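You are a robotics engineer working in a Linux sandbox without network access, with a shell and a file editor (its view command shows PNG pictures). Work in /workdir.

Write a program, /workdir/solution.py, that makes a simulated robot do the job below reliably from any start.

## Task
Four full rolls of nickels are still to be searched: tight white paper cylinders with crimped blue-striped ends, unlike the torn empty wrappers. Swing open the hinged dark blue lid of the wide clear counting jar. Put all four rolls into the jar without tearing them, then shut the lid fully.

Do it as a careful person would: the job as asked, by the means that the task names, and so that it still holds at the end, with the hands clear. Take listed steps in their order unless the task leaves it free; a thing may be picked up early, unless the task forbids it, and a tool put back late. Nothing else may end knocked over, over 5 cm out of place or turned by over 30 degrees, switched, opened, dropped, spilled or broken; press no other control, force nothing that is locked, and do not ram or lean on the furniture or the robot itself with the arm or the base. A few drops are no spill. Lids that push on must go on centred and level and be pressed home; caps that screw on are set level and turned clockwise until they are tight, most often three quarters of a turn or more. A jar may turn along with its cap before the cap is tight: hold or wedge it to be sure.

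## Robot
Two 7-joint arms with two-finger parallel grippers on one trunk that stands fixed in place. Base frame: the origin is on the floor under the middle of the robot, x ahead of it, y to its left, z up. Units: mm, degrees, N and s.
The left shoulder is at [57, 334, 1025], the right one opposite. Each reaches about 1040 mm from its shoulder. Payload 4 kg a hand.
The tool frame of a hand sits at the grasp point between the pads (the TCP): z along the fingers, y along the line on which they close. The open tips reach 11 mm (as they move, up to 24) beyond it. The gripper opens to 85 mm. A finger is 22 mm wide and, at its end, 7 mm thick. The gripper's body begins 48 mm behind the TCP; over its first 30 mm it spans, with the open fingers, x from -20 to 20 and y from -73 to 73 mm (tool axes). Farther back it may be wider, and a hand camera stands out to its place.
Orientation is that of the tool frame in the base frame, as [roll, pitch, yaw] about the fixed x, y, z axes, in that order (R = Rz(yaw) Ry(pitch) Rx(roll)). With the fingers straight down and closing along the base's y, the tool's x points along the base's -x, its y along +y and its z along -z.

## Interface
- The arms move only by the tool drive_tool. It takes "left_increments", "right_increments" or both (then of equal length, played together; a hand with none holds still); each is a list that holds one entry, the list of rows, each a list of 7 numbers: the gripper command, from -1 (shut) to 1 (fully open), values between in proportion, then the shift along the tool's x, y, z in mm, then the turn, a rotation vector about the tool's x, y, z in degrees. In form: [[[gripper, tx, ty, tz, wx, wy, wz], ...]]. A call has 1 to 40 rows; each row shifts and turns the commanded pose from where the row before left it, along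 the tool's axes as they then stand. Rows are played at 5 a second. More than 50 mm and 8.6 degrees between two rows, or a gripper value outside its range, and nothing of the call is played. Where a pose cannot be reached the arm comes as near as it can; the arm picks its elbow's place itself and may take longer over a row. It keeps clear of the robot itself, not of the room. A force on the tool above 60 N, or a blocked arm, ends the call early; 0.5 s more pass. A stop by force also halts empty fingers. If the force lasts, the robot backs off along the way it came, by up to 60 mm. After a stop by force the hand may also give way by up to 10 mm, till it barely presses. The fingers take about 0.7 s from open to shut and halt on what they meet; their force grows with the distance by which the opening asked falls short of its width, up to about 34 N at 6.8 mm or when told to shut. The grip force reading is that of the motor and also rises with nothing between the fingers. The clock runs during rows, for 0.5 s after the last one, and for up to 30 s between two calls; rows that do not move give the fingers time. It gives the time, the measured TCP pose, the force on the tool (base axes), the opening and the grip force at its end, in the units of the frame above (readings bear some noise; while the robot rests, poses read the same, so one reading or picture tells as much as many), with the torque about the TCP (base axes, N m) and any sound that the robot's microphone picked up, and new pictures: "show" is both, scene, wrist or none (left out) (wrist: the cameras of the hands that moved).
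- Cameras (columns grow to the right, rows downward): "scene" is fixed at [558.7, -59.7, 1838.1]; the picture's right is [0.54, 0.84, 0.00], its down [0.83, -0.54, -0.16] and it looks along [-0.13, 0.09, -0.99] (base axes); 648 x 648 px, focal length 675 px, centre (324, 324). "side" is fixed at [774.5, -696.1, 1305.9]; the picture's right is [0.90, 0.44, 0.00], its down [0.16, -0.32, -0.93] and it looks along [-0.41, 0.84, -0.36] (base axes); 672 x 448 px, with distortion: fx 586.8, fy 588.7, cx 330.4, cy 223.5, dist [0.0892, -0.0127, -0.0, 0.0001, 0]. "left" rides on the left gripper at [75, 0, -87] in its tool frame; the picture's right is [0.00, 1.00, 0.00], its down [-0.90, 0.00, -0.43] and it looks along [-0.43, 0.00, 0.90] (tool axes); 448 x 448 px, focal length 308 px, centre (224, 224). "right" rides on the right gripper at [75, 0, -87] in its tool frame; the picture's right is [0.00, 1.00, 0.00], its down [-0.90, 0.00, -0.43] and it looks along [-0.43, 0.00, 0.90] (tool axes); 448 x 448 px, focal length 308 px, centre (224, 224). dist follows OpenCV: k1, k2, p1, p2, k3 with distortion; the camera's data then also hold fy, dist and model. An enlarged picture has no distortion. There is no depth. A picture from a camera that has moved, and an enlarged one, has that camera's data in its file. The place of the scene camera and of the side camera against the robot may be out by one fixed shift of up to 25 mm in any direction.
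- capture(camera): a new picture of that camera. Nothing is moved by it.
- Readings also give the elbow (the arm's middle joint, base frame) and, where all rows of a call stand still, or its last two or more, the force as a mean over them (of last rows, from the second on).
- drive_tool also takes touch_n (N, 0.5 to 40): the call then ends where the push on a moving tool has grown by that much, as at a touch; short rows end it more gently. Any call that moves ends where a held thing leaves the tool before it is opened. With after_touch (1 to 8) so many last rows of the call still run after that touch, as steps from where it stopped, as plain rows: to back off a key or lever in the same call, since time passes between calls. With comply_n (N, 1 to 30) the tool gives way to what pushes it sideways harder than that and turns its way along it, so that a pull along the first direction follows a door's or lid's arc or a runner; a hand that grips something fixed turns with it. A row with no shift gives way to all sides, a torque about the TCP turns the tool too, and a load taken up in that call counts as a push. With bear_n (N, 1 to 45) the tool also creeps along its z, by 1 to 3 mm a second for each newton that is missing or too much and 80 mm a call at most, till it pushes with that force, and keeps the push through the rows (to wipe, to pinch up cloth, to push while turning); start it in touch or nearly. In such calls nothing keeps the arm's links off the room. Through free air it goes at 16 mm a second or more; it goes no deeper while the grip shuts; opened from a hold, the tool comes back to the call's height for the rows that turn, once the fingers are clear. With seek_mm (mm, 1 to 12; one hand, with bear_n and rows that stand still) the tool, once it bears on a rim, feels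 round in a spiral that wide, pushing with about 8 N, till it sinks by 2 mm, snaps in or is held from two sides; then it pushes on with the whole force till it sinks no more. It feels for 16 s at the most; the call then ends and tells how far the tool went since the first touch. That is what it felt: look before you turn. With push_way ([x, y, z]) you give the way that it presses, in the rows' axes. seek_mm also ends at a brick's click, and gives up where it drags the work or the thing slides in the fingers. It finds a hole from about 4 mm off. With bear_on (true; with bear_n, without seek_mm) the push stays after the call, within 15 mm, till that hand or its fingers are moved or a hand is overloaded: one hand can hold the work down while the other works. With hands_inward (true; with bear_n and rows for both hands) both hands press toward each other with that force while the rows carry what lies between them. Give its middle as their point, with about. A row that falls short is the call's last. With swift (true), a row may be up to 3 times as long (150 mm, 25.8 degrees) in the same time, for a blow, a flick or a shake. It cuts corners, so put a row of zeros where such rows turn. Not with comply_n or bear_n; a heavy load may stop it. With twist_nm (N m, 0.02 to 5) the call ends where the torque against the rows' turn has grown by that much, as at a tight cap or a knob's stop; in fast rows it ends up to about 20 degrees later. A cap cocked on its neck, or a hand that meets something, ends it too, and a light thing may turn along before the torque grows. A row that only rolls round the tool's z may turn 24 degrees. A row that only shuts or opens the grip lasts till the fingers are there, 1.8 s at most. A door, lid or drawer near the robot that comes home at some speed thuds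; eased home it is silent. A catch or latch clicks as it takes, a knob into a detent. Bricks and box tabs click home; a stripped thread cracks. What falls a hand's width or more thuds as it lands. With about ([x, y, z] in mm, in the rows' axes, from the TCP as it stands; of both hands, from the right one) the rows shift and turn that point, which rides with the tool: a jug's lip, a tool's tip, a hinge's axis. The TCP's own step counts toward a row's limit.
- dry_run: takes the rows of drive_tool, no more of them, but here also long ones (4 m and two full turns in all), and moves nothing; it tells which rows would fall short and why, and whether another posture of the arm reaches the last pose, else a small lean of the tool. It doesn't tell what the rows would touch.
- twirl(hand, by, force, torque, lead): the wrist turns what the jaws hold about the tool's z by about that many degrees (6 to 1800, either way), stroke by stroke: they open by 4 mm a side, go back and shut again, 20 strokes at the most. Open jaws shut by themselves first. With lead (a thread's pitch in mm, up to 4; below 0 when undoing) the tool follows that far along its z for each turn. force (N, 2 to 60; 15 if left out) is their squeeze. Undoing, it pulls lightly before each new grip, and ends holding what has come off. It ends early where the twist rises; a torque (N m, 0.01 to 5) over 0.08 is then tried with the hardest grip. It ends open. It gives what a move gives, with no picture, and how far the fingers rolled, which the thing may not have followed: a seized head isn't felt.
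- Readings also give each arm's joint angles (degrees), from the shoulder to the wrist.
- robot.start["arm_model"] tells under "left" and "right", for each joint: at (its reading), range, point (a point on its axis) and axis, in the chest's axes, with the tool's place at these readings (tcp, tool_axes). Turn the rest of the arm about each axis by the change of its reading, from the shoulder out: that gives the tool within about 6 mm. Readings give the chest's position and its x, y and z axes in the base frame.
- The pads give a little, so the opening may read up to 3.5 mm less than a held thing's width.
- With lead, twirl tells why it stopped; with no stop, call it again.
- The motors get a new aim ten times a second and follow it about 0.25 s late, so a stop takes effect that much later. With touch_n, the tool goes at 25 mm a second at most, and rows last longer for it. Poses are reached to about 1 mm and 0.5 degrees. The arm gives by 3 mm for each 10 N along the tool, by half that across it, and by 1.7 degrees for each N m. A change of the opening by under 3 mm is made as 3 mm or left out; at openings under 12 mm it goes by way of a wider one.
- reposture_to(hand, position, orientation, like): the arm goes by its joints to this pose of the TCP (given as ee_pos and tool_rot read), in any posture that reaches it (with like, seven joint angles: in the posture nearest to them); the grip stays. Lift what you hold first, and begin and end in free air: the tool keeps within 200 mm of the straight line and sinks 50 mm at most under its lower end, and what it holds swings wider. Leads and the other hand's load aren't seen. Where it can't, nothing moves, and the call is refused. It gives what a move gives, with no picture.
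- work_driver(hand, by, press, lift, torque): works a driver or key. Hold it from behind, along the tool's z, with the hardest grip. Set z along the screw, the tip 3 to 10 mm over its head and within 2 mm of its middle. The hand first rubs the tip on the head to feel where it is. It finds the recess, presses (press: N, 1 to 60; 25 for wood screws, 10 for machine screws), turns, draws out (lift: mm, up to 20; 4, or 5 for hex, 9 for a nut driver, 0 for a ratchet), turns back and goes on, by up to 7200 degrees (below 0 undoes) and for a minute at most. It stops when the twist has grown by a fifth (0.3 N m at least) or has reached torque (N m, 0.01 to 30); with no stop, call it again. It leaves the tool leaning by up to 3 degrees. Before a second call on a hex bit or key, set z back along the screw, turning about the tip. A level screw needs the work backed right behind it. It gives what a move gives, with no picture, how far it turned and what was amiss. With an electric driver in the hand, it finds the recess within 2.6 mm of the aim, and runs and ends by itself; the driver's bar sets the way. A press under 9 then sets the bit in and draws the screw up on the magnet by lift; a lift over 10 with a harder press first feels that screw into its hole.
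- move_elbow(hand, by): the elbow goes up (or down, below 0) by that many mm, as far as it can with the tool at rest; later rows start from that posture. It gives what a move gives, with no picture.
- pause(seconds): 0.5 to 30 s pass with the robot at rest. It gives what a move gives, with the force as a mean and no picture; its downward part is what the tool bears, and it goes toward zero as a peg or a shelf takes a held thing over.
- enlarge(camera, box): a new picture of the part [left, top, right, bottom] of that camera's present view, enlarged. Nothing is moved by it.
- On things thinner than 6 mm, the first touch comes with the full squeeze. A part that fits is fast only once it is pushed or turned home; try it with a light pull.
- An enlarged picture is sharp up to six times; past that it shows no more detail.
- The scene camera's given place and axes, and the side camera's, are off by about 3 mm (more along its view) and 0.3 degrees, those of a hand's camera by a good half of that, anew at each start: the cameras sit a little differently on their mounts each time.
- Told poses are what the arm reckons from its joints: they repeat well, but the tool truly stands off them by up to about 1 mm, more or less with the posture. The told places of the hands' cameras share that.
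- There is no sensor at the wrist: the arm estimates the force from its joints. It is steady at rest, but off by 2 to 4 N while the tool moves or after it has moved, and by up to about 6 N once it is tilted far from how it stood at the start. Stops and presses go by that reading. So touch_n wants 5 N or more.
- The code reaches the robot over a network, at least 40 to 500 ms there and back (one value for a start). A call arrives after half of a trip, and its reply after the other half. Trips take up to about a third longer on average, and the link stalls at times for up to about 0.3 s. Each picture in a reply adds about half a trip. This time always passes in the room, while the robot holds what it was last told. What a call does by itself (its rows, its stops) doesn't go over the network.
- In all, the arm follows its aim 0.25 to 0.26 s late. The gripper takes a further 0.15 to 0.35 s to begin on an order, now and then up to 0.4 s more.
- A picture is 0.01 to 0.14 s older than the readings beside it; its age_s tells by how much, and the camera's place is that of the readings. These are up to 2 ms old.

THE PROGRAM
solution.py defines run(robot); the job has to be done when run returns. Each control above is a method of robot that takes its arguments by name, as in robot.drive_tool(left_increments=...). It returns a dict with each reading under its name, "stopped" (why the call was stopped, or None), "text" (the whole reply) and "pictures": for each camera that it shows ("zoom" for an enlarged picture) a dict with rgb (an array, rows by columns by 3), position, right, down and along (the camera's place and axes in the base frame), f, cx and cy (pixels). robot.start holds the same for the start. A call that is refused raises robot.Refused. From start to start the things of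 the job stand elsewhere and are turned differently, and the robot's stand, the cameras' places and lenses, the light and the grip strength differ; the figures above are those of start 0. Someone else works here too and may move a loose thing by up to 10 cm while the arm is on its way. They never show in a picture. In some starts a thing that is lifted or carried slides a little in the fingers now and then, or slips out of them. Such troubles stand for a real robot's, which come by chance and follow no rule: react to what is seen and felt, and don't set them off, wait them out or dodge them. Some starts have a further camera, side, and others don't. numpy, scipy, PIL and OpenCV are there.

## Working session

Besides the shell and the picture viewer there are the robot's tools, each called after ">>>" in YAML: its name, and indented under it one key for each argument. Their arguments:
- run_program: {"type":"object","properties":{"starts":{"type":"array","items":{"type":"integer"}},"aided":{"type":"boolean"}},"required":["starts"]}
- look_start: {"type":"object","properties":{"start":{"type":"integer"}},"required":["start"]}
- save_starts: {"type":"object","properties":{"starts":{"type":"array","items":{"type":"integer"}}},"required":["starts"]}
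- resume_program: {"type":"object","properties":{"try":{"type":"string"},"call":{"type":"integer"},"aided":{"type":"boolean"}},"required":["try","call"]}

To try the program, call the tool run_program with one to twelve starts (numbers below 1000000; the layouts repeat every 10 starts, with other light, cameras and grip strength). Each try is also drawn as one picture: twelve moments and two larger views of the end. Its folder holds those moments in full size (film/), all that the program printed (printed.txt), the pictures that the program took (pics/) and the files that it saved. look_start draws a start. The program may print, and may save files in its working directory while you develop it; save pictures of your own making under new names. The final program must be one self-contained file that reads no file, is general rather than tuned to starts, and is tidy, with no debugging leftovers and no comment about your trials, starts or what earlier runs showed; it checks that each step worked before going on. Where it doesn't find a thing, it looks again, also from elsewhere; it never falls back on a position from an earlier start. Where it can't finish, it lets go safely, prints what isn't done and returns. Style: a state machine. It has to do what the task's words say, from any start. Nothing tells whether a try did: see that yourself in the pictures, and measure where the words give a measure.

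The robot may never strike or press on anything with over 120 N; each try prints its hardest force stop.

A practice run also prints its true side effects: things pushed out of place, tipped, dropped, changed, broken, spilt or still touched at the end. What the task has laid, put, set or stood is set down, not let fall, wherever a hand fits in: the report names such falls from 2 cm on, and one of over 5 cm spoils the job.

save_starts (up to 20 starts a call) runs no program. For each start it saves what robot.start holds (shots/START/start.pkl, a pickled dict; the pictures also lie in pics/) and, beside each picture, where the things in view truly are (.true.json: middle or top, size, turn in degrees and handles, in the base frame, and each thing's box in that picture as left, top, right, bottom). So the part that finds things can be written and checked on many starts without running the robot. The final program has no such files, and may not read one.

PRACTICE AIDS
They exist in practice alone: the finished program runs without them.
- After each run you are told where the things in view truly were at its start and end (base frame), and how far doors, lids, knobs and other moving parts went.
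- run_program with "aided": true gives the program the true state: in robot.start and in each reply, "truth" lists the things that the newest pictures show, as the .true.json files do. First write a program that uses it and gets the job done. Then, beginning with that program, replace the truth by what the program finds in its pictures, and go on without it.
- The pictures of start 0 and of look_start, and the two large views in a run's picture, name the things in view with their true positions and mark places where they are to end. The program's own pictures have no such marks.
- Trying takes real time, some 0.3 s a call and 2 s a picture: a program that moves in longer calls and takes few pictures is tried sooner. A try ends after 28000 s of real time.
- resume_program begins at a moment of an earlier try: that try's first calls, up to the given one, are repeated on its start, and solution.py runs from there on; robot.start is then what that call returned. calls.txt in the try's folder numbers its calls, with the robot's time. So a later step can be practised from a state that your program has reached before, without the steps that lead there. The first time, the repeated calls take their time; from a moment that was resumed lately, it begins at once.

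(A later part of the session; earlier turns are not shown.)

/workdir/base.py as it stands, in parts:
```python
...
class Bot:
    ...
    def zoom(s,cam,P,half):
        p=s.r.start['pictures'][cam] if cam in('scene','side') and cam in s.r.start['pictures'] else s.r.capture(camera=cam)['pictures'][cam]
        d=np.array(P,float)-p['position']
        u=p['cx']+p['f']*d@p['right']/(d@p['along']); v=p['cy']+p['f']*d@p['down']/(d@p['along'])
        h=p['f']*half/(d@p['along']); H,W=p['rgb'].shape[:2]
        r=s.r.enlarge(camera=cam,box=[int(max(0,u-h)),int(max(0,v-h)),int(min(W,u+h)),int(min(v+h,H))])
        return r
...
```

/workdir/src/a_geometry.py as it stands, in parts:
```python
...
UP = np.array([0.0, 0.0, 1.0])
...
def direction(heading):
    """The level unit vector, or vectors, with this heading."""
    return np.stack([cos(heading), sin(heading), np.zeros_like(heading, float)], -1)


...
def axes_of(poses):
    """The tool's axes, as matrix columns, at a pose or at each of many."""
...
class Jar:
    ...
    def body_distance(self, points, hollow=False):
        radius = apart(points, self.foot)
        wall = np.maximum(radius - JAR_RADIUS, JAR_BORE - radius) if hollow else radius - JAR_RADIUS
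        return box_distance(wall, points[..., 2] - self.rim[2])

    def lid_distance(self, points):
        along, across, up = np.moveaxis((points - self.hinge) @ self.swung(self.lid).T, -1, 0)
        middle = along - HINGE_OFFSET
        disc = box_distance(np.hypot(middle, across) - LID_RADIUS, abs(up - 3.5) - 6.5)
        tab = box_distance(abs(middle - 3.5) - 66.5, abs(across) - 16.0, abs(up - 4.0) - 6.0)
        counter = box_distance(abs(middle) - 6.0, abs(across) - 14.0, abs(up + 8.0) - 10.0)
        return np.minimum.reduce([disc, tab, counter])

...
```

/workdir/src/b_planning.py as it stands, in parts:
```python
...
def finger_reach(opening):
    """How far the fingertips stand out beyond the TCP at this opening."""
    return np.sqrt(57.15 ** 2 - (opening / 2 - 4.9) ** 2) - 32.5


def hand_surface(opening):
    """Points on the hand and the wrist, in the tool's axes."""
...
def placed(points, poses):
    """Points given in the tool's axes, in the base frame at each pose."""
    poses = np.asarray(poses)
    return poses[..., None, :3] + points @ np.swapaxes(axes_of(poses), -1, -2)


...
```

```bash
cd /workdir; cat src/b_planning.py; cat t_plan.py; cat base.py; cat summ.py; cat mon.py
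```

```text
# ---------------------------------------------------------------- the robot's shape and reach

def finger_reach(opening):
    """How far the fingertips stand out beyond the TCP at this opening."""
    return np.sqrt(57.15 ** 2 - (opening / 2 - 4.9) ** 2) - 32.5


def hand_surface(opening):
    """Points on the hand and the wrist, in the tool's axes."""
    tip, pad = finger_reach(opening), opening / 2
    knuckle = (np.interp(opening, [23, 85], [65, 73]), np.interp(opening, [23, 85], [-70, -85]))
    pad_outline = [(pad, tip - 38), (pad, tip), (pad + 6.5, tip), (pad + 13.5, tip - 7),
                   (pad + 13.5, tip - 37)]
    link_outline = [(pad + 13.5, tip - 38), (pad + 27, tip - 44), (pad + 32, tip - 50), knuckle,
                    (knuckle[0] - 6, knuckle[1] - 10)]
    strut_outline = [(pad + 13, tip - 42), (20, -85)]
    points = []
    for outline, half_width, spacing in ((pad_outline, 11, 9), (link_outline, 14, 9),
                                         (strut_outline, 20, 16)):
        for first, second in zip(outline[:-1], outline[1:]):
            count = int(np.ceil(length(np.subtract(second, first)) / spacing))
            for y, z in np.linspace(first, second, count, endpoint=False):
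                points += [(x, side * y, z) for x in (-half_width, half_width) for side in (-1, 1)]
    for xs, ys, zs in (((-54,), (-16, 0, 16), (-82, -102, -122)),
                       ((62, 85, 96), (-15, 15), (-80, -100)),
                       ((50, 77), (-45, 0, 45), (-132, -160)),
                       ((-20, 20), (0,), (-48,))):
        points += itertools.product(xs, ys, zs)
    ring = direction(np.arange(0.0, 360.0, 36.0))
    for z in range(-90, -370, -30):
        points += list(ring * (39 if z > -200 else 48) + z * UP)
    return np.array(points, float)


def placed(points, poses):
    """Points given in the tool's axes, in the base frame at each pose."""
    poses = np.asarray(poses)
    return poses[..., None, :3] + points @ np.swapaxes(axes_of(poses), -1, -2)


def clearance(points, poses, obstacles):
    """For each pose, the least distance from these points of the tool to any obstacle."""
    cloud = placed(points, poses)
    return np.min([distance(cloud).min(-1) for distance in obstacles], 0)


class Arm:
    """One arm's reach, reckoned with its elbow straight up."""

    def __init__(self, name, start):
        model = start["arm_model"][name]
        points = np.array(model["point"] + [model["tcp"]]) @ np.array(start["chest axes"])
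        points += start["chest position"]
        self.name = name
        self.shoulder = np.r_[points[0, :2], points[1, 2]]
        self.trunk = np.array(start["chest position"])
        self.upper = length(points[3] - points[1])
        self.fore = length(points[5] - points[3])
        self.hand = length(points[7] - points[5])
        self.sense = np.sign(model["axis"][0][2])
        self.outward = np.sign(self.shoulder[1])
        self.rest = np.r_[self.shoulder + [270, 170 * self.outward, 130], 0, 0, 0]

    def joints(self, poses):
        """The wrist's place and the seven joint angles at these poses."""
        axes = axes_of(poses)
        tool = axes[..., 2]
        wrist = np.asarray(poses)[..., :3] - self.hand * tool
        span, line = length(wrist - self.shoulder), unit(wrist - self.shoulder)

        def corner(side, other):
            cosine = (span ** 2 + side ** 2 - other ** 2) / (2 * span * side)
            return np.degrees(np.arccos(np.clip(cosine, -1, 1)))

        def twist(first, second, about):
            return np.degrees(np.arctan2(dot(np.cross(first, second), about), dot(first, second)))

        raised, dropped = corner(self.upper, self.fore), corner(self.fore, self.upper)
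        level = unit(np.cross(UP, line))
        forearm = cos(dropped)[..., None] * line - sin(dropped)[..., None] * np.cross(line, level)
        bend = unit(np.cross(forearm, tool))
        return wrist, np.stack([
            self.sense * heading_of(line), np.degrees(np.arccos(line[..., 2])) - raised, 0 * span,
            raised + dropped, -self.sense * twist(level, bend, forearm), twist(forearm, tool, bend),
            -self.sense * twist(np.cross(tool, bend), axes[..., 0], tool)], -1)

    def strain(self, poses):
        """0 for an easy pose, 1 near a limit, infinite where the arm should not go."""
        wrist, joints = self.joints(poses)
        joints = abs(joints)
        spare = self.upper + self.fore - length(wrist - self.shoulder)
        measures = ((spare, 50, 8), (joints[..., 3], 120, 139), (joints[..., 4], 90, 150),
                    (joints[..., 5], 98, 114), (joints[..., 5], 40, 16), (joints[..., 6], 125, 166),
                    (apart(wrist, self.trunk), 300, 220), (apart(wrist, self.shoulder), 240, 150))
        shares = np.array([np.maximum((value - easy) / (limit - easy), 0)
                           for value, easy, limit in measures])
        return np.where(shares.max(0) > 1, np.inf, np.sum(shares ** 2, 0))


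def effort(waypoints):
    legs = np.diff(waypoints, axis=0)
    return np.sum(length(legs[:, :3]) + 2.0 * length(legs[:, 3:5]) + 0.7 * abs(legs[:, 5]))


def plan_route(arm, start, goal, points, obstacles, margin=22.0):
    """The shortest of a family of arches from pose to pose that is free and in reach."""
    margin = min(margin, clearance(points, [start, goal], obstacles).min() - 3.0)
    toward_shoulder = unit((arm.shoulder - (start + goal)[:3] / 2)[:2])
    detours = [np.zeros(3)] + [size * direction(heading) for size in (90.0, 180.0)
                               for heading in range(0, 360, 45)]
    nearest = wrap(goal[5] - start[5])
    routes = []
    for spin in (nearest, nearest - np.copysign(360.0, nearest)):
        end = np.r_[goal[:5], start[5] + spin]
        routes.append(np.array([start, end]))
        for rise, steep, detour, lean in itertools.product(
                (0, 50, 110, 190), (0.0, 0.5, 1.0), detours, (None, 0.0, 25.0)):
            height = max(start[2], end[2]) + rise
            middle = shifted((start + end) / 2, detour)
            middle[2] = height
            if lean is not None:
                middle[3:5] = lean * toward_shoulder
            routes.append(np.array([start, shifted(start, steep * (height - start[2]) * UP), middle,
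                                    shifted(end, steep * (height - end[2]) * UP), end]))
    allowed = min(arm.strain(start), 3.0) + 0.3
    best, best_cost = None, np.inf
    for route in sorted(routes, key=effort):
        if effort(route) >= best_cost:
            break
        poses = in_steps(route, 20.0, 8.0)[1:]
        if not len(poses):
            return route
        strain = arm.strain(poses)
        if np.isinf(arm.strain(start)):
            strain = strain[min(np.argmax(np.isfinite(strain)), 6):]
        cost = effort(route) + 250.0 * max(strain.max() - max(allowed, strain[-1] + 0.3), 0)
        if (cost < best_cost and clearance(points, poses[::4], obstacles).min() >= margin
                and clearance(points, poses, obstacles).min() >= margin):
            best, best_cost = route, cost
    return best


# ---------------------------------------------------------------- swinging the lid

@dataclass
class Swing:
    """A way to swing the lid with its edge caught loosely between the fingers.

    One pad lies under the tab like a ramp, `ramp` degrees from level, and steepens
    to `last` as the lid rises. The hand may lie over toward the hinge's line by
    `skew`, which eases to `last_skew`. `side` tells which finger is the lower one.
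    """
    arm: Arm
    ramp: float
    last: float
    skew: float
    last_skew: float
    side: int

    @staticmethod
    def opening(angle):
        return float(np.interp(angle, [0, 10, 45], [38, 38, 25]))

    def pose(self, jar, angle, gap=0.0):
        """The pose at which the lower pad is `gap` off a lid at this angle."""
        slope = np.interp(angle, [self.ramp - 10, LID_OPEN], [self.ramp, self.last])
        skew = np.interp(angle, [25, 95], [self.skew, self.last_skew])
        depth = np.interp(angle, [self.ramp - 25, self.ramp], [14, 25])
        outward, across, normal = jar.swung(slope)
        rim = HINGE_OFFSET + LID_RADIUS
        profile = replace(jar, lid=angle).on_lid(
            [(TAB_END, 0, TAB_UNDERSIDE), (rim, 0, LID_UNDERSIDE), (TAB_END - depth, 0, LID_UNDERSIDE)])
        face = (profile[:3 if slope < angle else 2] @ normal).min() - gap
        corner = profile[0] + (face - profile[0] @ normal) * normal - depth * outward
        back = cos(skew) * outward + sin(skew) * across
        tip = corner - np.clip(skew / 30, -1, 1) * 11 * (cos(skew) * across - sin(skew) * outward)
        opening = self.opening(angle)
        y = self.side * normal
        return pose_of(tip + normal * opening / 2 + back * finger_reach(opening),
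                       np.column_stack([np.cross(back, y), y, -back]))

    def path(self, jar, angles):
        return unwound([self.pose(jar, angle) for angle in angles])

    def at_tab(self, jar):
        """From free air to just under the shut lid's tab."""
        under = self.pose(jar, 0.0, gap=5.0)
        outward = jar.swung(self.ramp)[0]
        return np.array([backed_off(shifted(under, 45 * outward + 20 * UP), 30),
                         shifted(under, 30 * outward), under])

    def at_edge(self, jar):
        """From free air to astride the open lid's edge."""
        astride = self.pose(jar, LID_OPEN, gap=3.0)
        return np.array([shifted(astride, 60 * jar.swung(LID_OPEN)[0]), astride])


def plan_swings(arms, jar, obstacles):
    """Ways to swing the lid, the easiest first."""
    options = []
    points = hand_surface(38.0)
    for arm, ramp, last, skew, keep, side in itertools.product(
            arms, (35, 40, 45), (90, 105), (0, -25, 25, -45, 45, -60, 60), (0, 1), (-1, 1)):
        if keep and not skew:
            continue
        swing = Swing(arm, ramp, last, skew, skew * keep, side)
        poses = np.vstack([swing.at_tab(jar), swing.path(jar, np.arange(0, 111, 10)),
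                           swing.at_edge(jar)[::-1]])
        strain = arm.strain(poses).max()
        if np.isfinite(strain) and clearance(points, poses[:7], obstacles).min() > 12:
            options.append((strain + (skew / 60) ** 2 + ((ramp - 35) / 14) ** 2, swing))
    return [swing for _, swing in sorted(options, key=lambda option: option[0])]


import pickle,time,json,glob,numpy as np
exec(open('src/a_geometry.py').read()+open('src/b_planning.py').read())
st=pickle.load(open('shots/0/start.pkl','rb'))
arms=[Arm(n,st) for n in('left','right')]
for a in arms: print(a.shoulder,a.upper,a.fore,a.hand,a.sense, a.strain(a.rest), a.joints(a.rest)[1].round())
print(len(hand_surface(23)))
for p,r,q in (([403.1,-124.1,1009.7],[160.2,-0.1,85.4],[35.2,5.7,-7.0,111.3,19.4,50.7,32.5]),([555.1,-137.1,1011.3],[-169.9,0.1,85.4],[16.2,39.9,-5.9,56.1,-0.5,93.3,64.3]),([333.3,-119.0,957.9],[-179.8,35.1,175.4],[43.7,5.9,-24.7,132.4,54.9,45.6,66.2])):
    R=Rotation.from_euler('xyz',r,degrees=True).as_matrix(); P=pose_of(np.array(p),R)
    print(np.abs(axes_of(P)-R).max(),arms[1].joints(P)[1].round(1),q)
def layout(s):
    th={}
    for f in glob.glob(f'shots/{s}/pics/*.true.json'):
        for t in json.load(open(f))['things']: th[(t['name'],tuple(t['centre']))]=t
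    J=[t for k,t in th.items() if k[0]=='counting jar'][0]
    jar=Jar(np.array(J['centre'])-65*UP,J['yaw']-90,0.)
    rolls=[Roll(np.array(t['centre']),UP if t['tilt']<45 else direction(0.)) for k,t in th.items() if k[0]=='nickel roll']
    return jar,rolls
if __name__=='__main__':
  for s in range(10):
    jar,rolls=layout(s); t=time.time()
    o=plan_swings(arms,jar,[r.distance for r in rolls]+[lambda p:p[...,2]-760])
    w=o[0]; print(s,jar.foot,round(jar.heading),len(o),w.arm.name,w.ramp,w.last,w.skew,w.last_skew,w.side,'strain',w.arm.strain(w.path(jar,np.arange(0,111,10))).max().round(2),round(time.time()-t,2))
  rng=np.random.default_rng(0); bad=0
  for k in range(60):
    jar=Jar(np.array([rng.uniform(380,640),rng.uniform(-350,80),760]),rng.uniform(0,360),0.)
    o=plan_swings(arms,jar,[lambda p:p[...,2]-760])
    if len(o)<3: print(jar,len(o))
import numpy as np, cv2
from scipy.spatial.transform import Rotation as Rot
def rot_of(rpy): return Rot.from_euler('xyz',rpy,degrees=True).as_matrix()
def rpy_of(R): return Rot.from_matrix(R).as_euler('xyz',degrees=True)
def turn(axis,deg):
    a=np.asarray(axis,float); return Rot.from_rotvec(a/np.linalg.norm(a)*np.radians(deg)).as_matrix()
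def down(az):
    "tool pointing down, tool x (camera side) toward azimuth az"
    x=np.array([np.cos(np.radians(az)),np.sin(np.radians(az)),0]); z=np.array([0,0,-1.])
    return np.column_stack([x,np.cross(z,x),z])
class Bot:
    def __init__(s,robot):
        s.r=robot; s.last=robot.start; s.g={h:robot.start[h+'_grip_width'] for h in('left','right')}
    def pose(s,h): return np.array(s.last[h+'_ee_pos']),rot_of(s.last[h+'_tool_rot'])
    def rep(s,h,tag=''):
        l=s.last
        lid=[t['now'] for t in l.get('truth',[]) if t['name']=='counting jar lid']
        jar=[(t['centre'],t['yaw'],t['tilt']) for t in l.get('truth',[]) if t['name']=='counting jar']
        print(tag,'t',l['clock'],'p',l[h+'_ee_pos'],'r',l[h+'_tool_rot'],'F',l[h+'_ft_force'],'w',l[h+'_grip_width'],l[h+'_grip_force'],'q',l[h+'_joint angles'],'stop',l['stopped'],lid,jar)
    def rows(s,h,poses,step=30,astep=6):
        p,R=s.pose(h); out=[]
        for q,Q in poses:
            q=np.array(q,float)
            rv=Rot.from_matrix(R.T@Q).as_rotvec()
            n=max(1,int(np.ceil(max(np.linalg.norm(q-p)/step,np.degrees(np.linalg.norm(rv))/astep))))
            d=(q-p)/n; dR=Rot.from_rotvec(rv/n).as_matrix()
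            for i in range(n):
                out.append([float(np.clip(s.g[h]/42.5-1,-1,1))]+(R.T@d).tolist()+np.degrees(rv/n).tolist())
                R=R@dR
            p=q;R=Q
        return out
    def go(s,h,poses,step=30,astep=6,**k):
        rows=s.rows(h,poses,step,astep)
        for i in range(0,len(rows),40):
            kk=dict(k)
            if i+40<len(rows): kk.pop('show',None)
            s.last=s.r.drive_tool(**{h+'_increments':[rows[i:i+40]]},**kk)
            if s.last['stopped']: break
        return s.last
    def grip(s,h,w,n=4,**k):
        s.g[h]=w
        s.last=s.r.drive_tool(**{h+'_increments':[[[float(np.clip(w/42.5-1,-1,1)),0,0,0,0,0,0]]*n]},**k)
        return s.last
    def zoom(s,cam,P,half):
        p=s.r.start['pictures'][cam] if cam in('scene','side') and cam in s.r.start['pictures'] else s.r.capture(camera=cam)['pictures'][cam]
        d=np.array(P,float)-p['position']
        u=p['cx']+p['f']*d@p['right']/(d@p['along']); v=p['cy']+p['f']*d@p['down']/(d@p['along'])
        h=p['f']*half/(d@p['along']); H,W=p['rgb'].shape[:2]
        r=s.r.enlarge(camera=cam,box=[int(max(0,u-h)),int(max(0,v-h)),int(min(W,u+h)),int(min(v+h,H))])
        return r
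def truth(r,name): return [t for t in r['truth'] if t['name']==name]
def tip_len(w): return 11+np.sqrt(57.15**2-(w/2-4.9)**2)-43.0-0.7*(85-w)/85
def drive(b,h,steps,**k):
    "steps: (p,R,w), one row each"
    p,R=b.pose(h); rows=[]
    for q,Q,w in steps:
        rows.append([float(np.clip(w/42.5-1,-1,1))]+(R.T@(q-p)).tolist()+Rot.from_matrix(R.T@Q).as_rotvec(degrees=True).tolist()); p,R=q,Q; b.g[h]=w
    b.last=b.r.drive_tool(**{h+'_increments':[rows]},**k); return b.last
def cage(piv,e,th,psi,d,w,sign=1,clear=0):
    ez=np.array([0,0,1.]); t=np.radians(th); ps=np.radians(psi)
    S=np.cos(t)*e+np.sin(t)*ez; T=-np.sin(t)*e+np.cos(t)*ez
    A=np.cos(ps)*e+np.sin(ps)*ez; N=-np.sin(ps)*e+np.cos(ps)*ez
    tab=piv+128.5*S+3.5*T; rim=piv+115.5*S-3*T
    n=min(tab@N,rim@N)-clear
    tip=tab+(n-tab@N)*N-d*A
    p=tip+N*w/2+A*tip_len(w)
    y=sign*N; z=-A
    return p,np.column_stack([np.cross(y,z),y,z]),w
import json,pickle,glob,sys
for s in range(20):
    th={}
    for f in glob.glob(f'shots/{s}/pics/*.true.json'):
        for t in json.load(open(f))['things']:
            th[(t['name'],tuple(t['centre']))]=t
    st=pickle.load(open(f'shots/{s}/start.pkl','rb'))
    print('==',s,list(st['pictures']),'L',st['left_ee_pos'],st['left_tool_rot'],'R',st['right_ee_pos'],st['right_tool_rot'],st['chest position'], st['chest axes'][0])
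    for c in st['pictures']:
        p=st['pictures'][c]
        if c in('scene','side'): print('   ',c,p['position'],p['along'],p['f'],p['rgb'].shape, p.get('dist'))
    for k in sorted(th):
        t=dict(th[k]); t.pop('box',None)
        if 'crimped' in k[0]: continue
        print('    ',t)
import cv2,sys,numpy as np
out,cols=sys.argv[1],int(sys.argv[2]); fs=sys.argv[3:]
sc=1.0
if fs[0].startswith('s='): sc=float(fs[0][2:]); fs=fs[1:]
a=[cv2.resize(cv2.imread(f),None,fx=sc,fy=sc,interpolation=cv2.INTER_AREA) for f in fs]
H=max(i.shape[0] for i in a);W=max(i.shape[1] for i in a)
rows=(len(a)+cols-1)//cols
m=np.zeros((rows*H,cols*W,3),np.uint8)
for k,i in enumerate(a):
    y,x=k//cols*H,k%cols*W
    m[y:y+i.shape[0],x:x+i.shape[1]]=i
    cv2.putText(m,fs[k].split('/')[-1][:-4],(x+3,y+14),0,.5,(0,255,0),1)
cv2.imwrite(out,m)
```

View /workdir/v/scene_a.png

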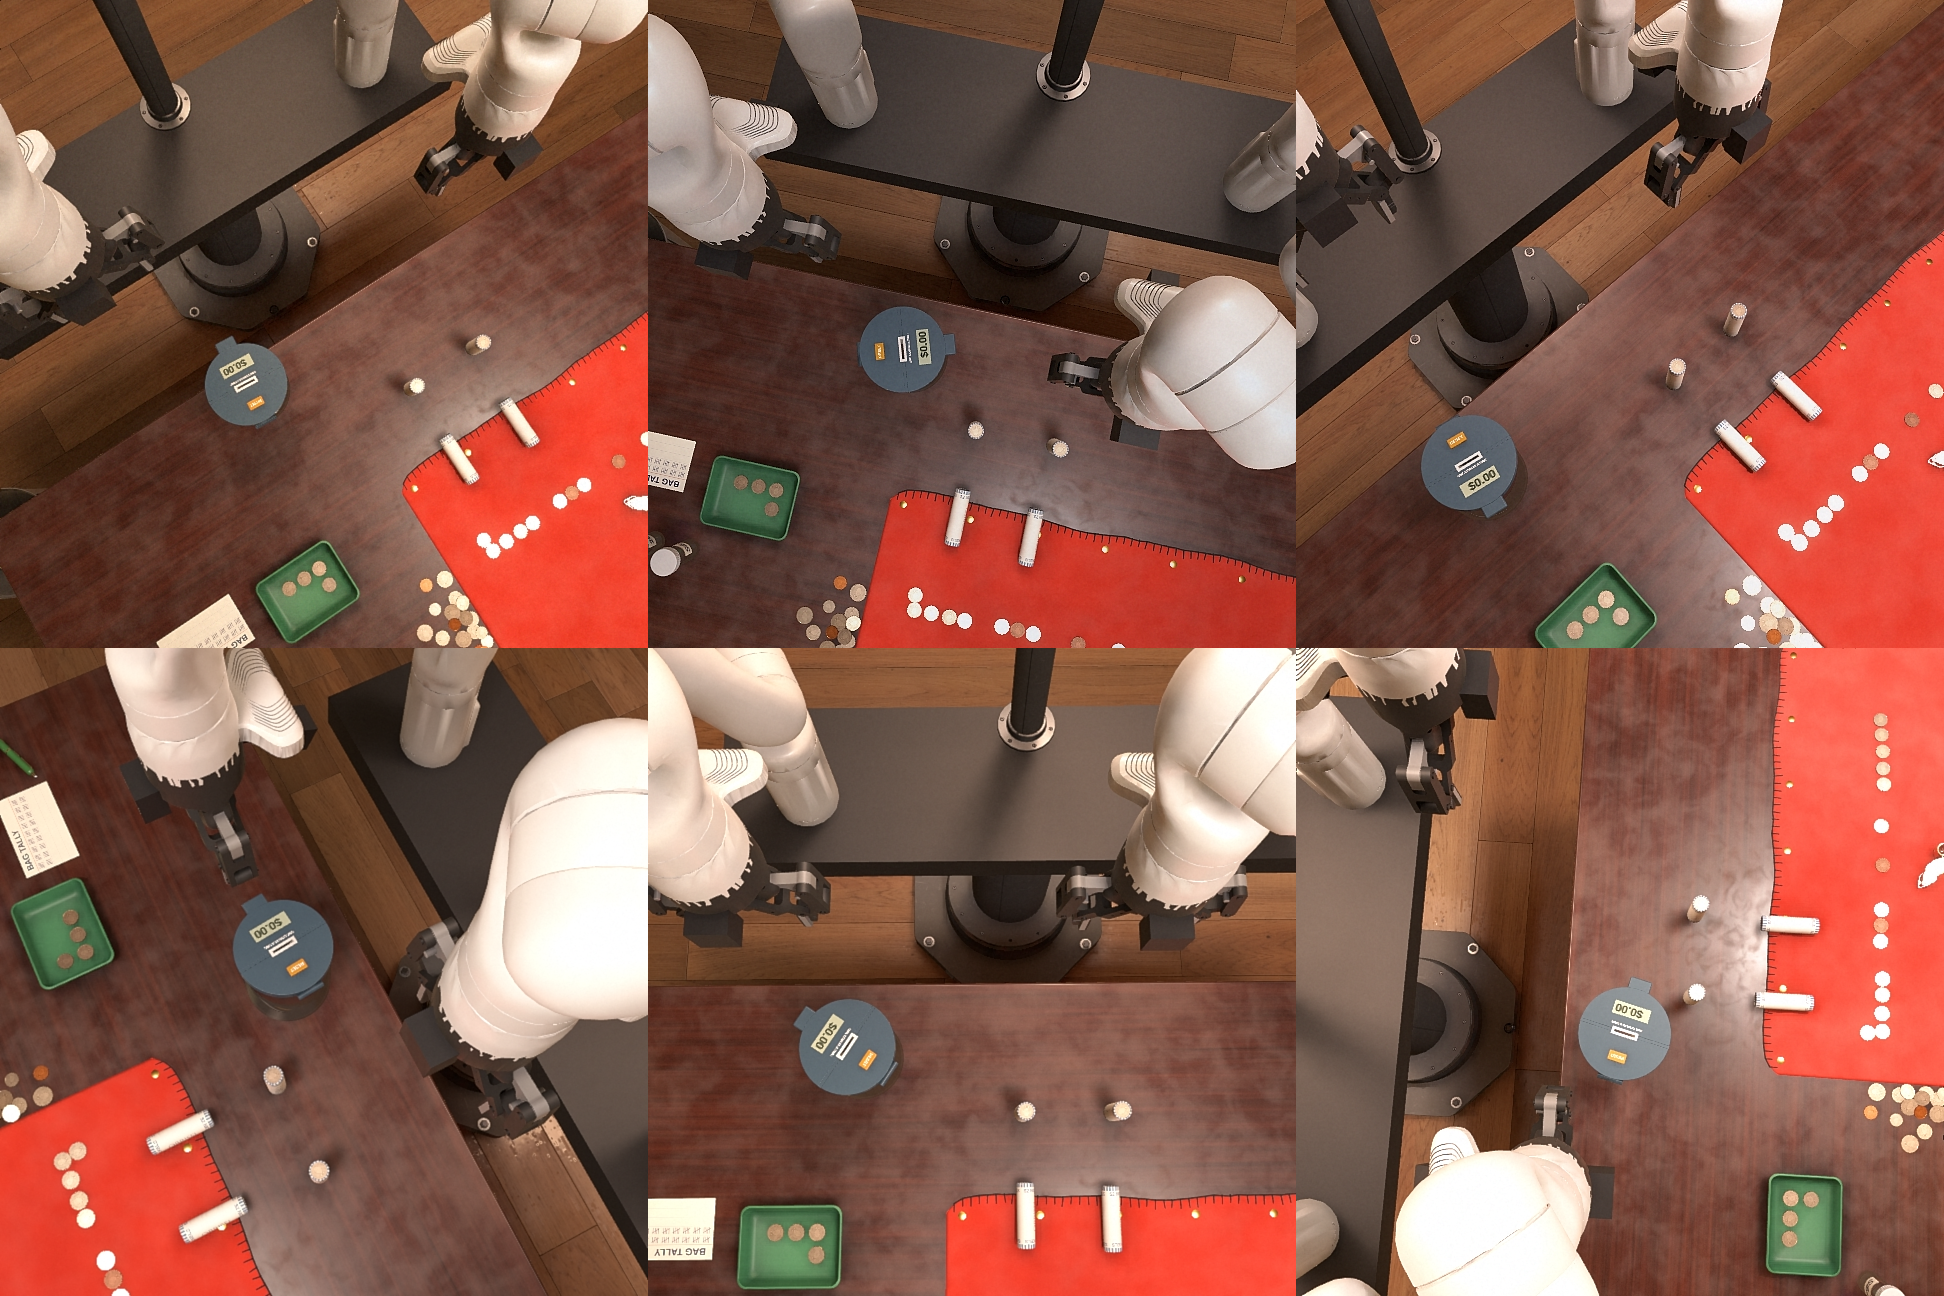

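```bash
cd /workdir; ls runs/*/pics | head -150; cat shots/0/pics/*scene.true.json | head -120
```

```text
runs/002_start0/pics:
000_left.json
000_left.png
000_right.json
000_right.png
000_scene.json
000_scene.png
000_side.json
000_side.png
001_zoom.json
001_zoom.png
002_zoom.json
002_zoom.png

runs/002_start2/pics:
000_left.json
000_left.png
000_right.json
000_right.png
000_scene.json
000_scene.png
000_side.json
000_side.png
001_zoom.json
001_zoom.png
002_zoom.json
002_zoom.png

runs/003_start2/pics:
000_left.json
000_left.png
000_right.json
000_right.png
000_scene.json
000_scene.png
000_side.json
000_side.png
005_zoom.json
005_zoom.png
007_zoom.json
007_zoom.png
010_zoom.json
010_zoom.png
012_zoom.json
012_zoom.png
015_zoom.json
015_zoom.png
016_right.json
016_right.png

runs/004_start0/pics:
000_left.json
000_left.png
000_right.json
000_right.png
000_scene.json
000_scene.png
000_side.json
000_side.png
002_right.json
002_right.png
005_zoom.json
005_zoom.png
008_side.json
008_side.png

runs/005_start0/pics:
000_left.json
000_left.png
000_right.json
000_right.png
000_scene.json
000_scene.png
000_side.json
000_side.png
002_right.json
002_right.png
005_zoom.json
005_zoom.png
006_right.json
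006_right.png
007_right.json
007_right.png
008_right.json
008_right.png
009_right.json
009_right.png
010_right.json
010_right.png
012_right.json
012_right.png
013_right.json
013_right.png
014_right.json
014_right.png
015_right.json
015_right.png
017_scene.json
017_scene.png
018_zoom.json
018_zoom.png

runs/006_start0/pics:
000_left.json
000_left.png
000_right.json
000_right.png
000_scene.json
000_scene.png
000_side.json
000_side.png
002_right.json
002_right.png
004_right.json
004_right.png
005_zoom.json
005_zoom.png
006_right.json
006_right.png
007_zoom.json
007_zoom.png
008_right.json
008_right.png
010_zoom.json
010_zoom.png
011_right.json
011_right.png
012_zoom.json
012_zoom.png
013_right.json
013_right.png
014_zoom.json
014_zoom.png
015_right.json
015_right.png
017_zoom.json
017_zoom.png
018_right.json
018_right.png
019_zoom.json
019_zoom.png
020_right.json
020_right.png
021_zoom.json
021_zoom.png
022_right.json
022_right.png

runs/007_start0/pics:
023_right.json
{"time_s": 0.0, "things": [{"name": "counting jar lid", "centre": [447.0, -128.0, 897.0], "handles": [[381.0, -123.0, 899.0]], "moves": "turns", "axis": [0.08, 1.0, 0.0], "pivot": [506.0, -133.0, 893.0], "now": -0.0, "shut_open": [0.0, 110.0], "box": [205, 336, 288, 429]}, {"name": "nickel roll", "centre": [710.0, 81.0, 774.0], "size": [23.0, 23.0, 79.0], "yaw": -90.0, "tilt": 90, "foot_top_z": [762.0, 786.0], "box": [440, 435, 479, 485]}, {"name": "counting jar", "centre": [448.0, -128.0, 825.0], "size": [110.0, 107.0, 130.0], "yaw": -95.0, "tilt": 0, "foot_top_z": [760.0, 890.0], "box": [250, 374, 290, 417]}, {"name": "nickel roll", "centre": [715.0, 191.0, 774.0], "size": [23.0, 23.0, 79.0], "yaw": -90.0, "tilt": 90, "foot_top_z": [762.0, 785.0], "box": [501, 399, 540, 448]}, {"name": "nickel roll", "centre":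 [580.0, 80.0, 800.0], "size": [23.0, 23.0, 79.0], "yaw": -90.0, "tilt": 0, "foot_top_z": [760.0, 839.0], "box": [403, 379, 424, 396]}, {"name": "nickel roll", "centre": [580.0, 200.0, 800.0], "size": [23.0, 23.0, 79.0], "yaw": -90.0, "tilt": 0, "foot_top_z": [760.0, 839.0], "box": [465, 336, 490, 356]}, {"name": "crimped wrapper end", "centre": [580.0, 200.0, 833.0], "size": [23.0, 23.0, 14.0], "yaw": -90.0, "tilt": 0, "foot_top_z": [826.0, 840.0], "box": [474, 335, 491, 351]}, {"name": "jar reset button", "centre": [478.0, -131.0, 904.0], "moves": "slides", "axis": [0.0, 0.0, -1.0], "now": -0.0, "shut_open": [0.0, 2.0], "box": [247, 396, 265, 411]}, {"name": "crimped wrapper end", "centre": [580.0, 80.0, 833.0], "size": [23.0, 23.0, 14.0], "yaw": -90.0, "tilt": 0, "foot_top_z": [826.0, 840.0], "box": [408, 378, 425, 394]}, {"name": "crimped wrapper end", "centre": [682.0, 191.0, 774.0], "size": [23.0, 23.0, 14.0], "yaw": -90.0, "tilt": 90, "foot_top_z": [762.0, 785.0], "box": [498, 397, 515, 412]}]}
```

```bash
cd /workdir; ls runs/007*/pics runs/008*/pics runs/009*/pics | grep png | tr '\n' ' '; python3 mon.py v/z.png 4 $(ls runs/009_start0/pics/*right.png | head -12) runs/003_start2/pics/0{05,07,10,12}_zoom.png; cat runs/009_start0/pics/$(ls runs/009_start0/pics | grep right.json | head -1)
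```

```text
023_right.png 024_right.png 030_side.png 031_zoom.png 032_right.png 034_right.png 035_right.png 037_right.png 038_right.png 039_right.png 040_right.png 041_right.png 042_right.png 044_right.png 045_side.png 046_zoom.png 047_right.png 049_side.png 050_zoom.png 051_right.png 024_right.png 028_side.png 029_zoom.png 037_right.png 038_right.png 040_side.png 041_zoom.png 042_right.png 051_left.png 052_left.png 054_side.png 055_zoom.png 056_left.png {"position": [586.8, -62.0, 1156.2], "right": [0.9812, -0.0789, -0.176], "down": [0.0036, -0.9048, 0.4258], "along": [-0.1928, -0.4184, -0.8876], "f": 307.8, "cx": 224.0, "cy": 224.0, "age_s": 0.036}
```

View /workdir/v/z.png

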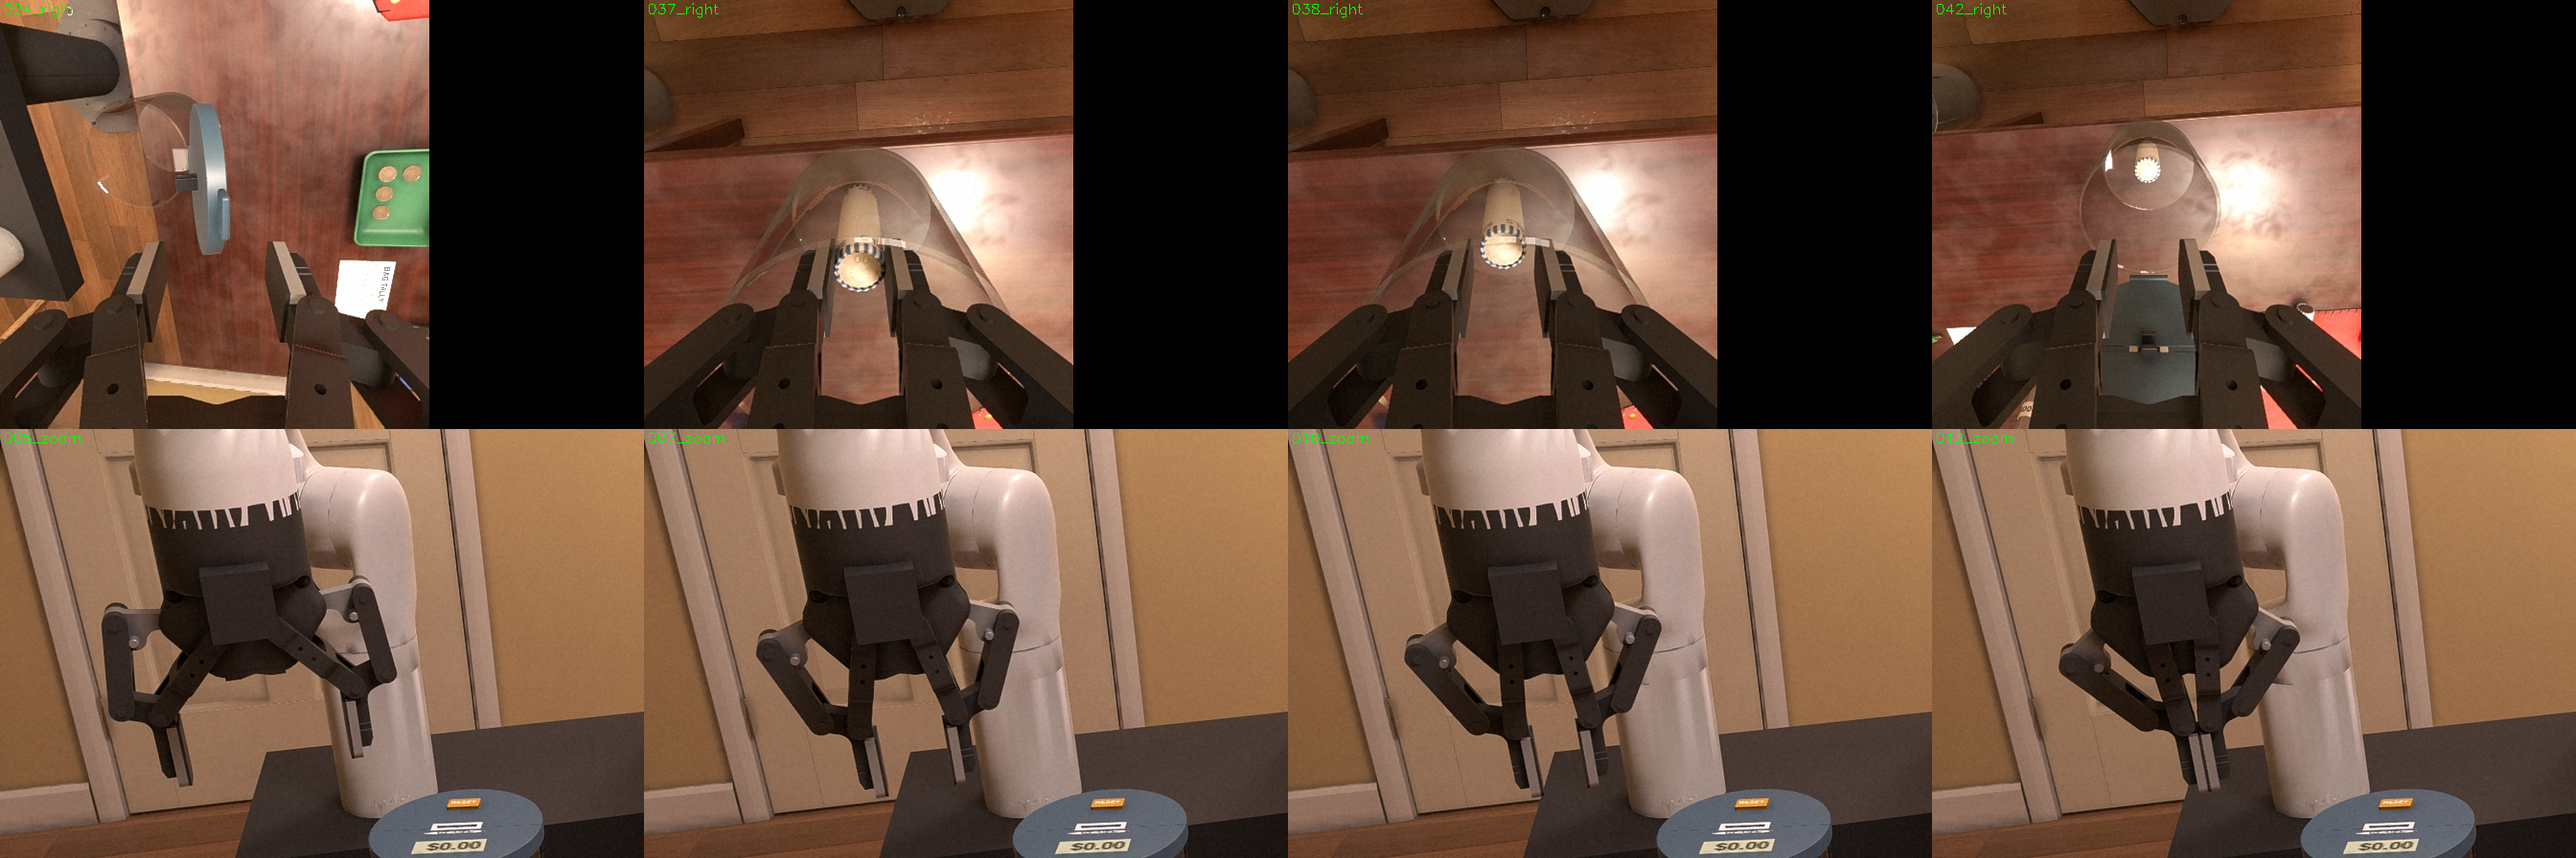

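```bash
cd /workdir; cat > t_depth.py <<'E'
exec(open('src/a_geometry.py').read()+open('src/b_planning.py').read())
jar=Jar(np.array([0,0,760.]),0.,110.)
def dense(opening):
    tip, pad = finger_reach(opening), opening / 2
    o=[(pad + 6.5, tip), (pad + 13.5, tip - 7),(pad + 13.5, tip - 38), (pad + 27, tip - 44), (pad + 32, tip - 50), (65,-70)]
    P=[]
    for k,(a,b) in enumerate(zip(o[:-1],o[1:])):
        for y,z in np.linspace(a,b,15): P+=[(x,s*y,z) for x in np.array([-1,1])*(11 if k<2 else 14) for s in(-1,1)]
    return np.vstack([P,hand_surface(opening)])
pts=dense(28); print(finger_reach(23),finger_reach(28))
for d in (20,22):
 for lean in (0,10,15,20,25):
  for sg in ((1,) if lean==0 else (1,-1)):
   row=[]
   for depth in (38,41,44,47,50,53):
    res=[]
    for phi in (45,135):
        best=(-99,)
        for dev in range(-30,31,10):
          for flip in (0,180):
            spin=phi+dev+flip
            if lean and (flip==0)!=(sg==1): continue
            lv=-lean*direction(float(phi+dev))[:2]
            pose=np.r_[0,0,0,lv,spin]; z=axes_of(pose)[:,2]
            pose[:3]=d*direction(float(phi))+UP*(890-depth)-z*finger_reach(23)
            c=placed(pts,pose)
            a,b=jar.body_distance(c,True).min(),jar.lid_distance(c).min()
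            best=max(best,(min(a,b),a,b,dev))
        res.append('%.1f/%.0f'%best[1:3])
    row.append(' '.join(res))
   print(d,lean,'cam out' if sg==1 else 'cam in ',' | '.join(row))
E
python3 t_depth.py
```

```text
24.267618410498777 23.920851641924017
20 0 cam out 4.8/26 3.6/6 | 2.3/25 1.0/5 | -0.1/24 -0.1/-0 | -1.3/18 -1.3/6 | -1.3/18 -1.3/5 | -1.3/19 -1.3/4
20 10 cam out 8.7/16 8.7/7 | 6.1/17 6.1/5 | 4.0/17 4.0/4 | 2.4/16 2.4/3 | 0.8/15 0.8/2 | -0.4/14 -0.4/1
20 10 cam in  7.4/10 8.7/9 | 4.8/9 6.1/8 | 2.2/7 4.0/7 | 0.0/6 2.4/6 | -1.1/5 0.8/5 | -1.1/9 -0.4/5
20 15 cam out 8.8/13 8.8/12 | 6.8/11 6.8/11 | 5.6/10 5.6/10 | 4.2/9 4.2/10 | 2.6/8 2.6/9 | 1.6/7 1.6/8
20 15 cam in  6.2/5 8.8/12 | 4.2/7 6.8/11 | 2.3/5 5.6/10 | 1.2/4 4.2/10 | 0.2/3 2.6/9 | 1.6/0 1.6/8
20 20 cam out 6.6/6 6.6/15 | 5.1/5 5.1/14 | 3.6/4 3.6/14 | 2.2/3 2.2/13 | 1.1/2 1.1/13 | 0.1/1 0.1/12
20 20 cam in  4.1/5 6.6/15 | 2.1/4 5.1/14 | 1.4/3 3.6/14 | -0.2/2 2.2/13 | -1.3/1 1.1/13 | -1.3/-0 0.1/12
20 25 cam out 4.3/-0 4.3/18 | 2.7/-1 2.7/17 | -1.3/4 1.5/17 | -1.3/3 -0.2/16 | -1.5/2 -1.2/9 | -1.5/1 -1.2/9
20 25 cam in  1.6/-0 4.3/18 | -1.3/5 2.7/17 | -1.2/-0 1.5/17 | -1.2/-0 -0.2/16 | -1.5/2 -1.2/24 | -1.5/1 -1.2/24
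22 0 cam out 4.1/27 2.8/5 | 1.5/26 0.3/4 | -0.5/26 -0.5/-1 | -1.2/26 -1.3/0 | -1.2/26 -1.3/0 | -1.2/26 -1.3/1
22 10 cam out 8.2/16 8.2/7 | 5.6/17 5.6/6 | 3.1/18 3.1/5 | 1.5/17 1.5/4 | -0.0/16 -0.0/3 | -1.1/15 -1.1/3
22 10 cam in  6.7/11 8.2/7 | 4.1/10 5.6/6 | 1.5/8 3.1/5 | -0.7/7 1.5/5 | -1.4/12 -0.0/4 | -1.4/11 -1.1/3
22 15 cam out 9.0/14 9.0/10 | 7.0/13 7.0/9 | 5.1/12 5.1/9 | 3.5/11 3.5/8 | 1.9/10 1.9/7 | 0.8/9 0.8/7
22 15 cam in  6.1/6 9.0/10 | 4.1/5 7.0/9 | 2.2/4 5.1/9 | 0.8/2 3.5/8 | -0.6/1 1.9/7 | 0.8/-1 0.8/7
22 20 cam out 6.9/8 6.9/13 | 5.5/7 5.5/12 | 4.0/6 4.0/12 | 2.6/4 2.6/11 | 1.5/3 1.5/11 | 0.6/2 0.6/11
22 20 cam in  4.1/5 6.9/13 | 2.1/5 5.5/12 | 1.4/4 4.0/12 | -0.1/3 2.6/11 | -1.4/2 1.5/11 | -1.4/1 0.6/11
22 25 cam out 4.8/1 4.8/16 | 3.2/0 3.2/16 | 1.8/-1 1.8/15 | -1.4/0 0.5/15 | -1.4/-1 -0.5/15 | -1.5/3 -0.7/15
22 25 cam in  -0.6/3 4.8/16 | -1.4/2 3.2/16 | -1.4/1 1.8/15 | -1.0/-1 0.5/15 | -1.0/-0 -0.5/15 | -1.0/-1 -0.7/15
```

```bash
cd /workdir; python3 summ.py | grep '^==' | cut -c1-220; python3 summ.py | grep -v '^==' | grep -o "'name': '[a-z A-Z-]*'" | sort | uniq -c; cat runs/009_start0/calls.txt | cut -c1-220 | head -40; python3 -c "
import cv2,glob
for f in glob.glob('runs/*/pics/*zoom.png'): print(f,cv2.imread(f).shape)" | awk '{print $2,$3}' | sort | uniq -c
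```

```text
== 0 ['scene', 'right', 'left', 'side'] L [402.0, 222.6, 1125.9] [179.9, 0.0, 179.9] R [332.1, -176.7, 1215.0] [-180.0, 0.0, -180.0] [0.0, 0.0, 1024.9] [1.0, -0.0002, 0.0]
== 1 ['scene', 'right', 'left', 'side'] L [447.4, 104.3, 1125.8] [179.9, 0.0, 179.9] R [381.1, -257.4, 1149.7] [-179.9, 0.1, 180.0] [-0.0, 0.2, 1025.0] [1.0, 0.0, 0.0]
== 2 ['scene', 'right', 'left', 'side'] L [444.4, 117.7, 1126.4] [180.0, 0.0, 179.9] R [312.6, -209.3, 1206.8] [180.0, 0.0, -180.0] [-0.2, 0.1, 1024.9] [1.0, -0.0002, 0.0]
== 3 ['scene', 'right', 'left', 'side'] L [351.8, 132.8, 1189.7] [-180.0, 0.0, -180.0] R [437.5, -139.2, 1126.2] [180.0, 0.0, 179.9] [-0.3, -0.0, 1024.9] [1.0, 0.0, 0.0]
== 4 ['scene', 'right', 'left', 'side'] L [371.6, 59.3, 1154.8] [-180.0, 0.0, -180.0] R [366.2, -277.6, 1155.3] [-180.0, 0.1, 180.0] [-0.2, -0.0, 1024.9] [1.0, -0.0002, 0.0]
== 5 ['scene', 'right', 'left', 'side'] L [324.6, 189.9, 1206.5] [-180.0, 0.0, 179.9] R [429.8, -163.7, 1125.4] [-180.0, -0.1, 180.0] [0.3, 0.2, 1024.8] [1.0, -0.0002, 0.0]
== 6 ['scene', 'right', 'left', 'side'] L [365.2, 86.4, 1190.8] [180.0, 0.1, 179.9] R [397.2, -231.1, 1125.7] [179.9, 0.1, -179.9] [-0.0, 0.1, 1024.8] [1.0, -0.0002, 0.0]
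== 7 ['scene', 'right', 'left', 'side'] L [346.0, 147.2, 1205.2] [-180.0, 0.1, 180.0] R [341.2, -157.1, 1185.4] [-179.9, 0.1, -179.9] [-0.0, 0.0, 1024.8] [1.0, -0.0002, 0.0]
== 8 ['scene', 'right', 'left', 'side'] L [450.4, 91.2, 1126.6] [180.0, 0.1, 179.5] R [340.0, -160.7, 1205.0] [-179.9, 0.0, 180.0] [-0.0, 0.0, 1024.7] [1.0, -0.0002, 0.0]
== 9 ['scene', 'right', 'left', 'side'] L [342.3, 156.6, 1213.7] [180.0, 0.0, -180.0] R [364.2, -94.1, 1185.9] [-180.0, 0.0, -180.0] [-0.0, -0.0, 1024.7] [1.0, 0.0, 0.0]
== 10 ['scene', 'right', 'left', 'side'] L [337.3, 165.4, 1216.4] [-179.8, 0.1, 179.9] R [415.9, -196.5, 1161.4] [-180.0, 0.0, 180.0] [0.2, -0.0, 1024.9] [1.0, -0.0002, 0.0]
== 11 ['scene', 'right', 'left', 'side'] L [360.8, 106.7, 1167.3] [180.0, 0.0, 180.0] R [407.9, -212.5, 1126.6] [179.9, 0.1, 180.0] [0.0, -0.0, 1024.8] [1.0, 0.0, 0.0]
== 12 ['scene', 'right', 'left', 'side'] L [371.4, 58.4, 1166.9] [-180.0, 0.0, 179.9] R [383.6, -253.7, 1194.0] [180.0, 0.1, 180.0] [0.0, -0.1, 1024.8] [1.0, -0.0002, 0.0]
== 13 ['scene', 'right', 'left', 'side'] L [435.8, 147.7, 1126.2] [180.0, 0.0, 180.0] R [352.1, -132.2, 1207.2] [180.0, 0.0, -180.0] [-0.2, 0.1, 1024.6] [1.0, -0.0002, 0.0]
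== 14 ['scene', 'right', 'left', 'side'] L [456.2, 56.8, 1205.0] [180.0, 0.0, -180.0] R [396.9, -231.6, 1175.5] [179.9, 0.1, -180.0] [0.1, 0.1, 1024.7] [1.0, -0.0002, 0.0]
== 15 ['scene', 'right', 'left', 'side'] L [424.6, 176.9, 1155.2] [180.0, 0.0, -179.9] R [360.5, -108.3, 1211.2] [-180.0, 0.0, 179.9] [0.0, -0.1, 1024.8] [1.0, 0.0, 0.0]
== 16 ['scene', 'right', 'left', 'side'] L [452.5, 81.3, 1125.9] [180.0, 0.0, -180.0] R [404.7, -217.5, 1126.8] [-180.0, 0.1, 179.9] [-0.0, -0.0, 1024.9] [1.0, -0.0002, 0.0]
== 17 ['scene', 'right', 'left', 'side'] L [427.3, 168.2, 1125.9] [-179.9, -0.1, 179.9] R [421.3, -184.2, 1125.8] [-179.8, 0.0, -179.9] [-0.2, 0.1, 1025.0] [1.0, 0.0, 0.0]
== 18 ['scene', 'right', 'left', 'side'] L [349.4, 140.1, 1166.7] [-180.0, 0.0, 180.0] R [404.7, -218.3, 1156.9] [179.9, 0.0, 179.9] [0.1, -0.1, 1024.8] [1.0, -0.0002, 0.0]
== 19 ['scene', 'right', 'left', 'side'] L [414.0, 200.1, 1149.3] [180.0, -0.1, -179.9] R [356.6, -119.4, 1212.8] [180.0, 0.0, -180.0] [-0.0, -0.1, 1024.7] [1.0, -0.0002, 0.0]
      1 'name': 'coin tray'
     20 'name': 'counting jar lid'
     20 'name': 'counting jar'
     20 'name': 'jar reset button'
     80 'name': 'nickel roll'
      4 'name': 'nickel'
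1 4.0 s drive_tool
2 6.9 s drive_tool
3 8.2 s drive_tool
4 8.4 s enlarge
5 10.3 s drive_tool
6 10.5 s enlarge
7 13.0 s drive_tool
8 13.2 s enlarge
9 15.1 s drive_tool
10 15.3 s enlarge
11 17.2 s drive_tool
12 17.4 s enlarge
13 19.4 s drive_tool
14 19.6 s enlarge
15 21.5 s drive_tool
16 21.7 s enlarge
17 23.6 s drive_tool
18 23.8 s enlarge
19 25.9 s drive_tool
20 28.1 s drive_tool
21 30.8 s drive_tool
22 31.0 s capture
23 31.2 s enlarge
24 34.3 s drive_tool
25 38.5 s drive_tool
26 40.4 s drive_tool
27 42.8 s drive_tool
28 47.7 s drive_tool
29 50.9 s drive_tool
30 53.4 s drive_tool
31 53.6 s capture
32 53.9 s enlarge
33 56.4 s drive_tool
34 60.2 s drive_tool
35 64.2 s drive_tool
36 66.3 s drive_tool
37 68.7 s drive_tool
38 74.3 s drive_tool
39 77.4 s drive_tool
40 79.5 s drive_tool
     24 (448, 672,
      2 (648, 648,
```

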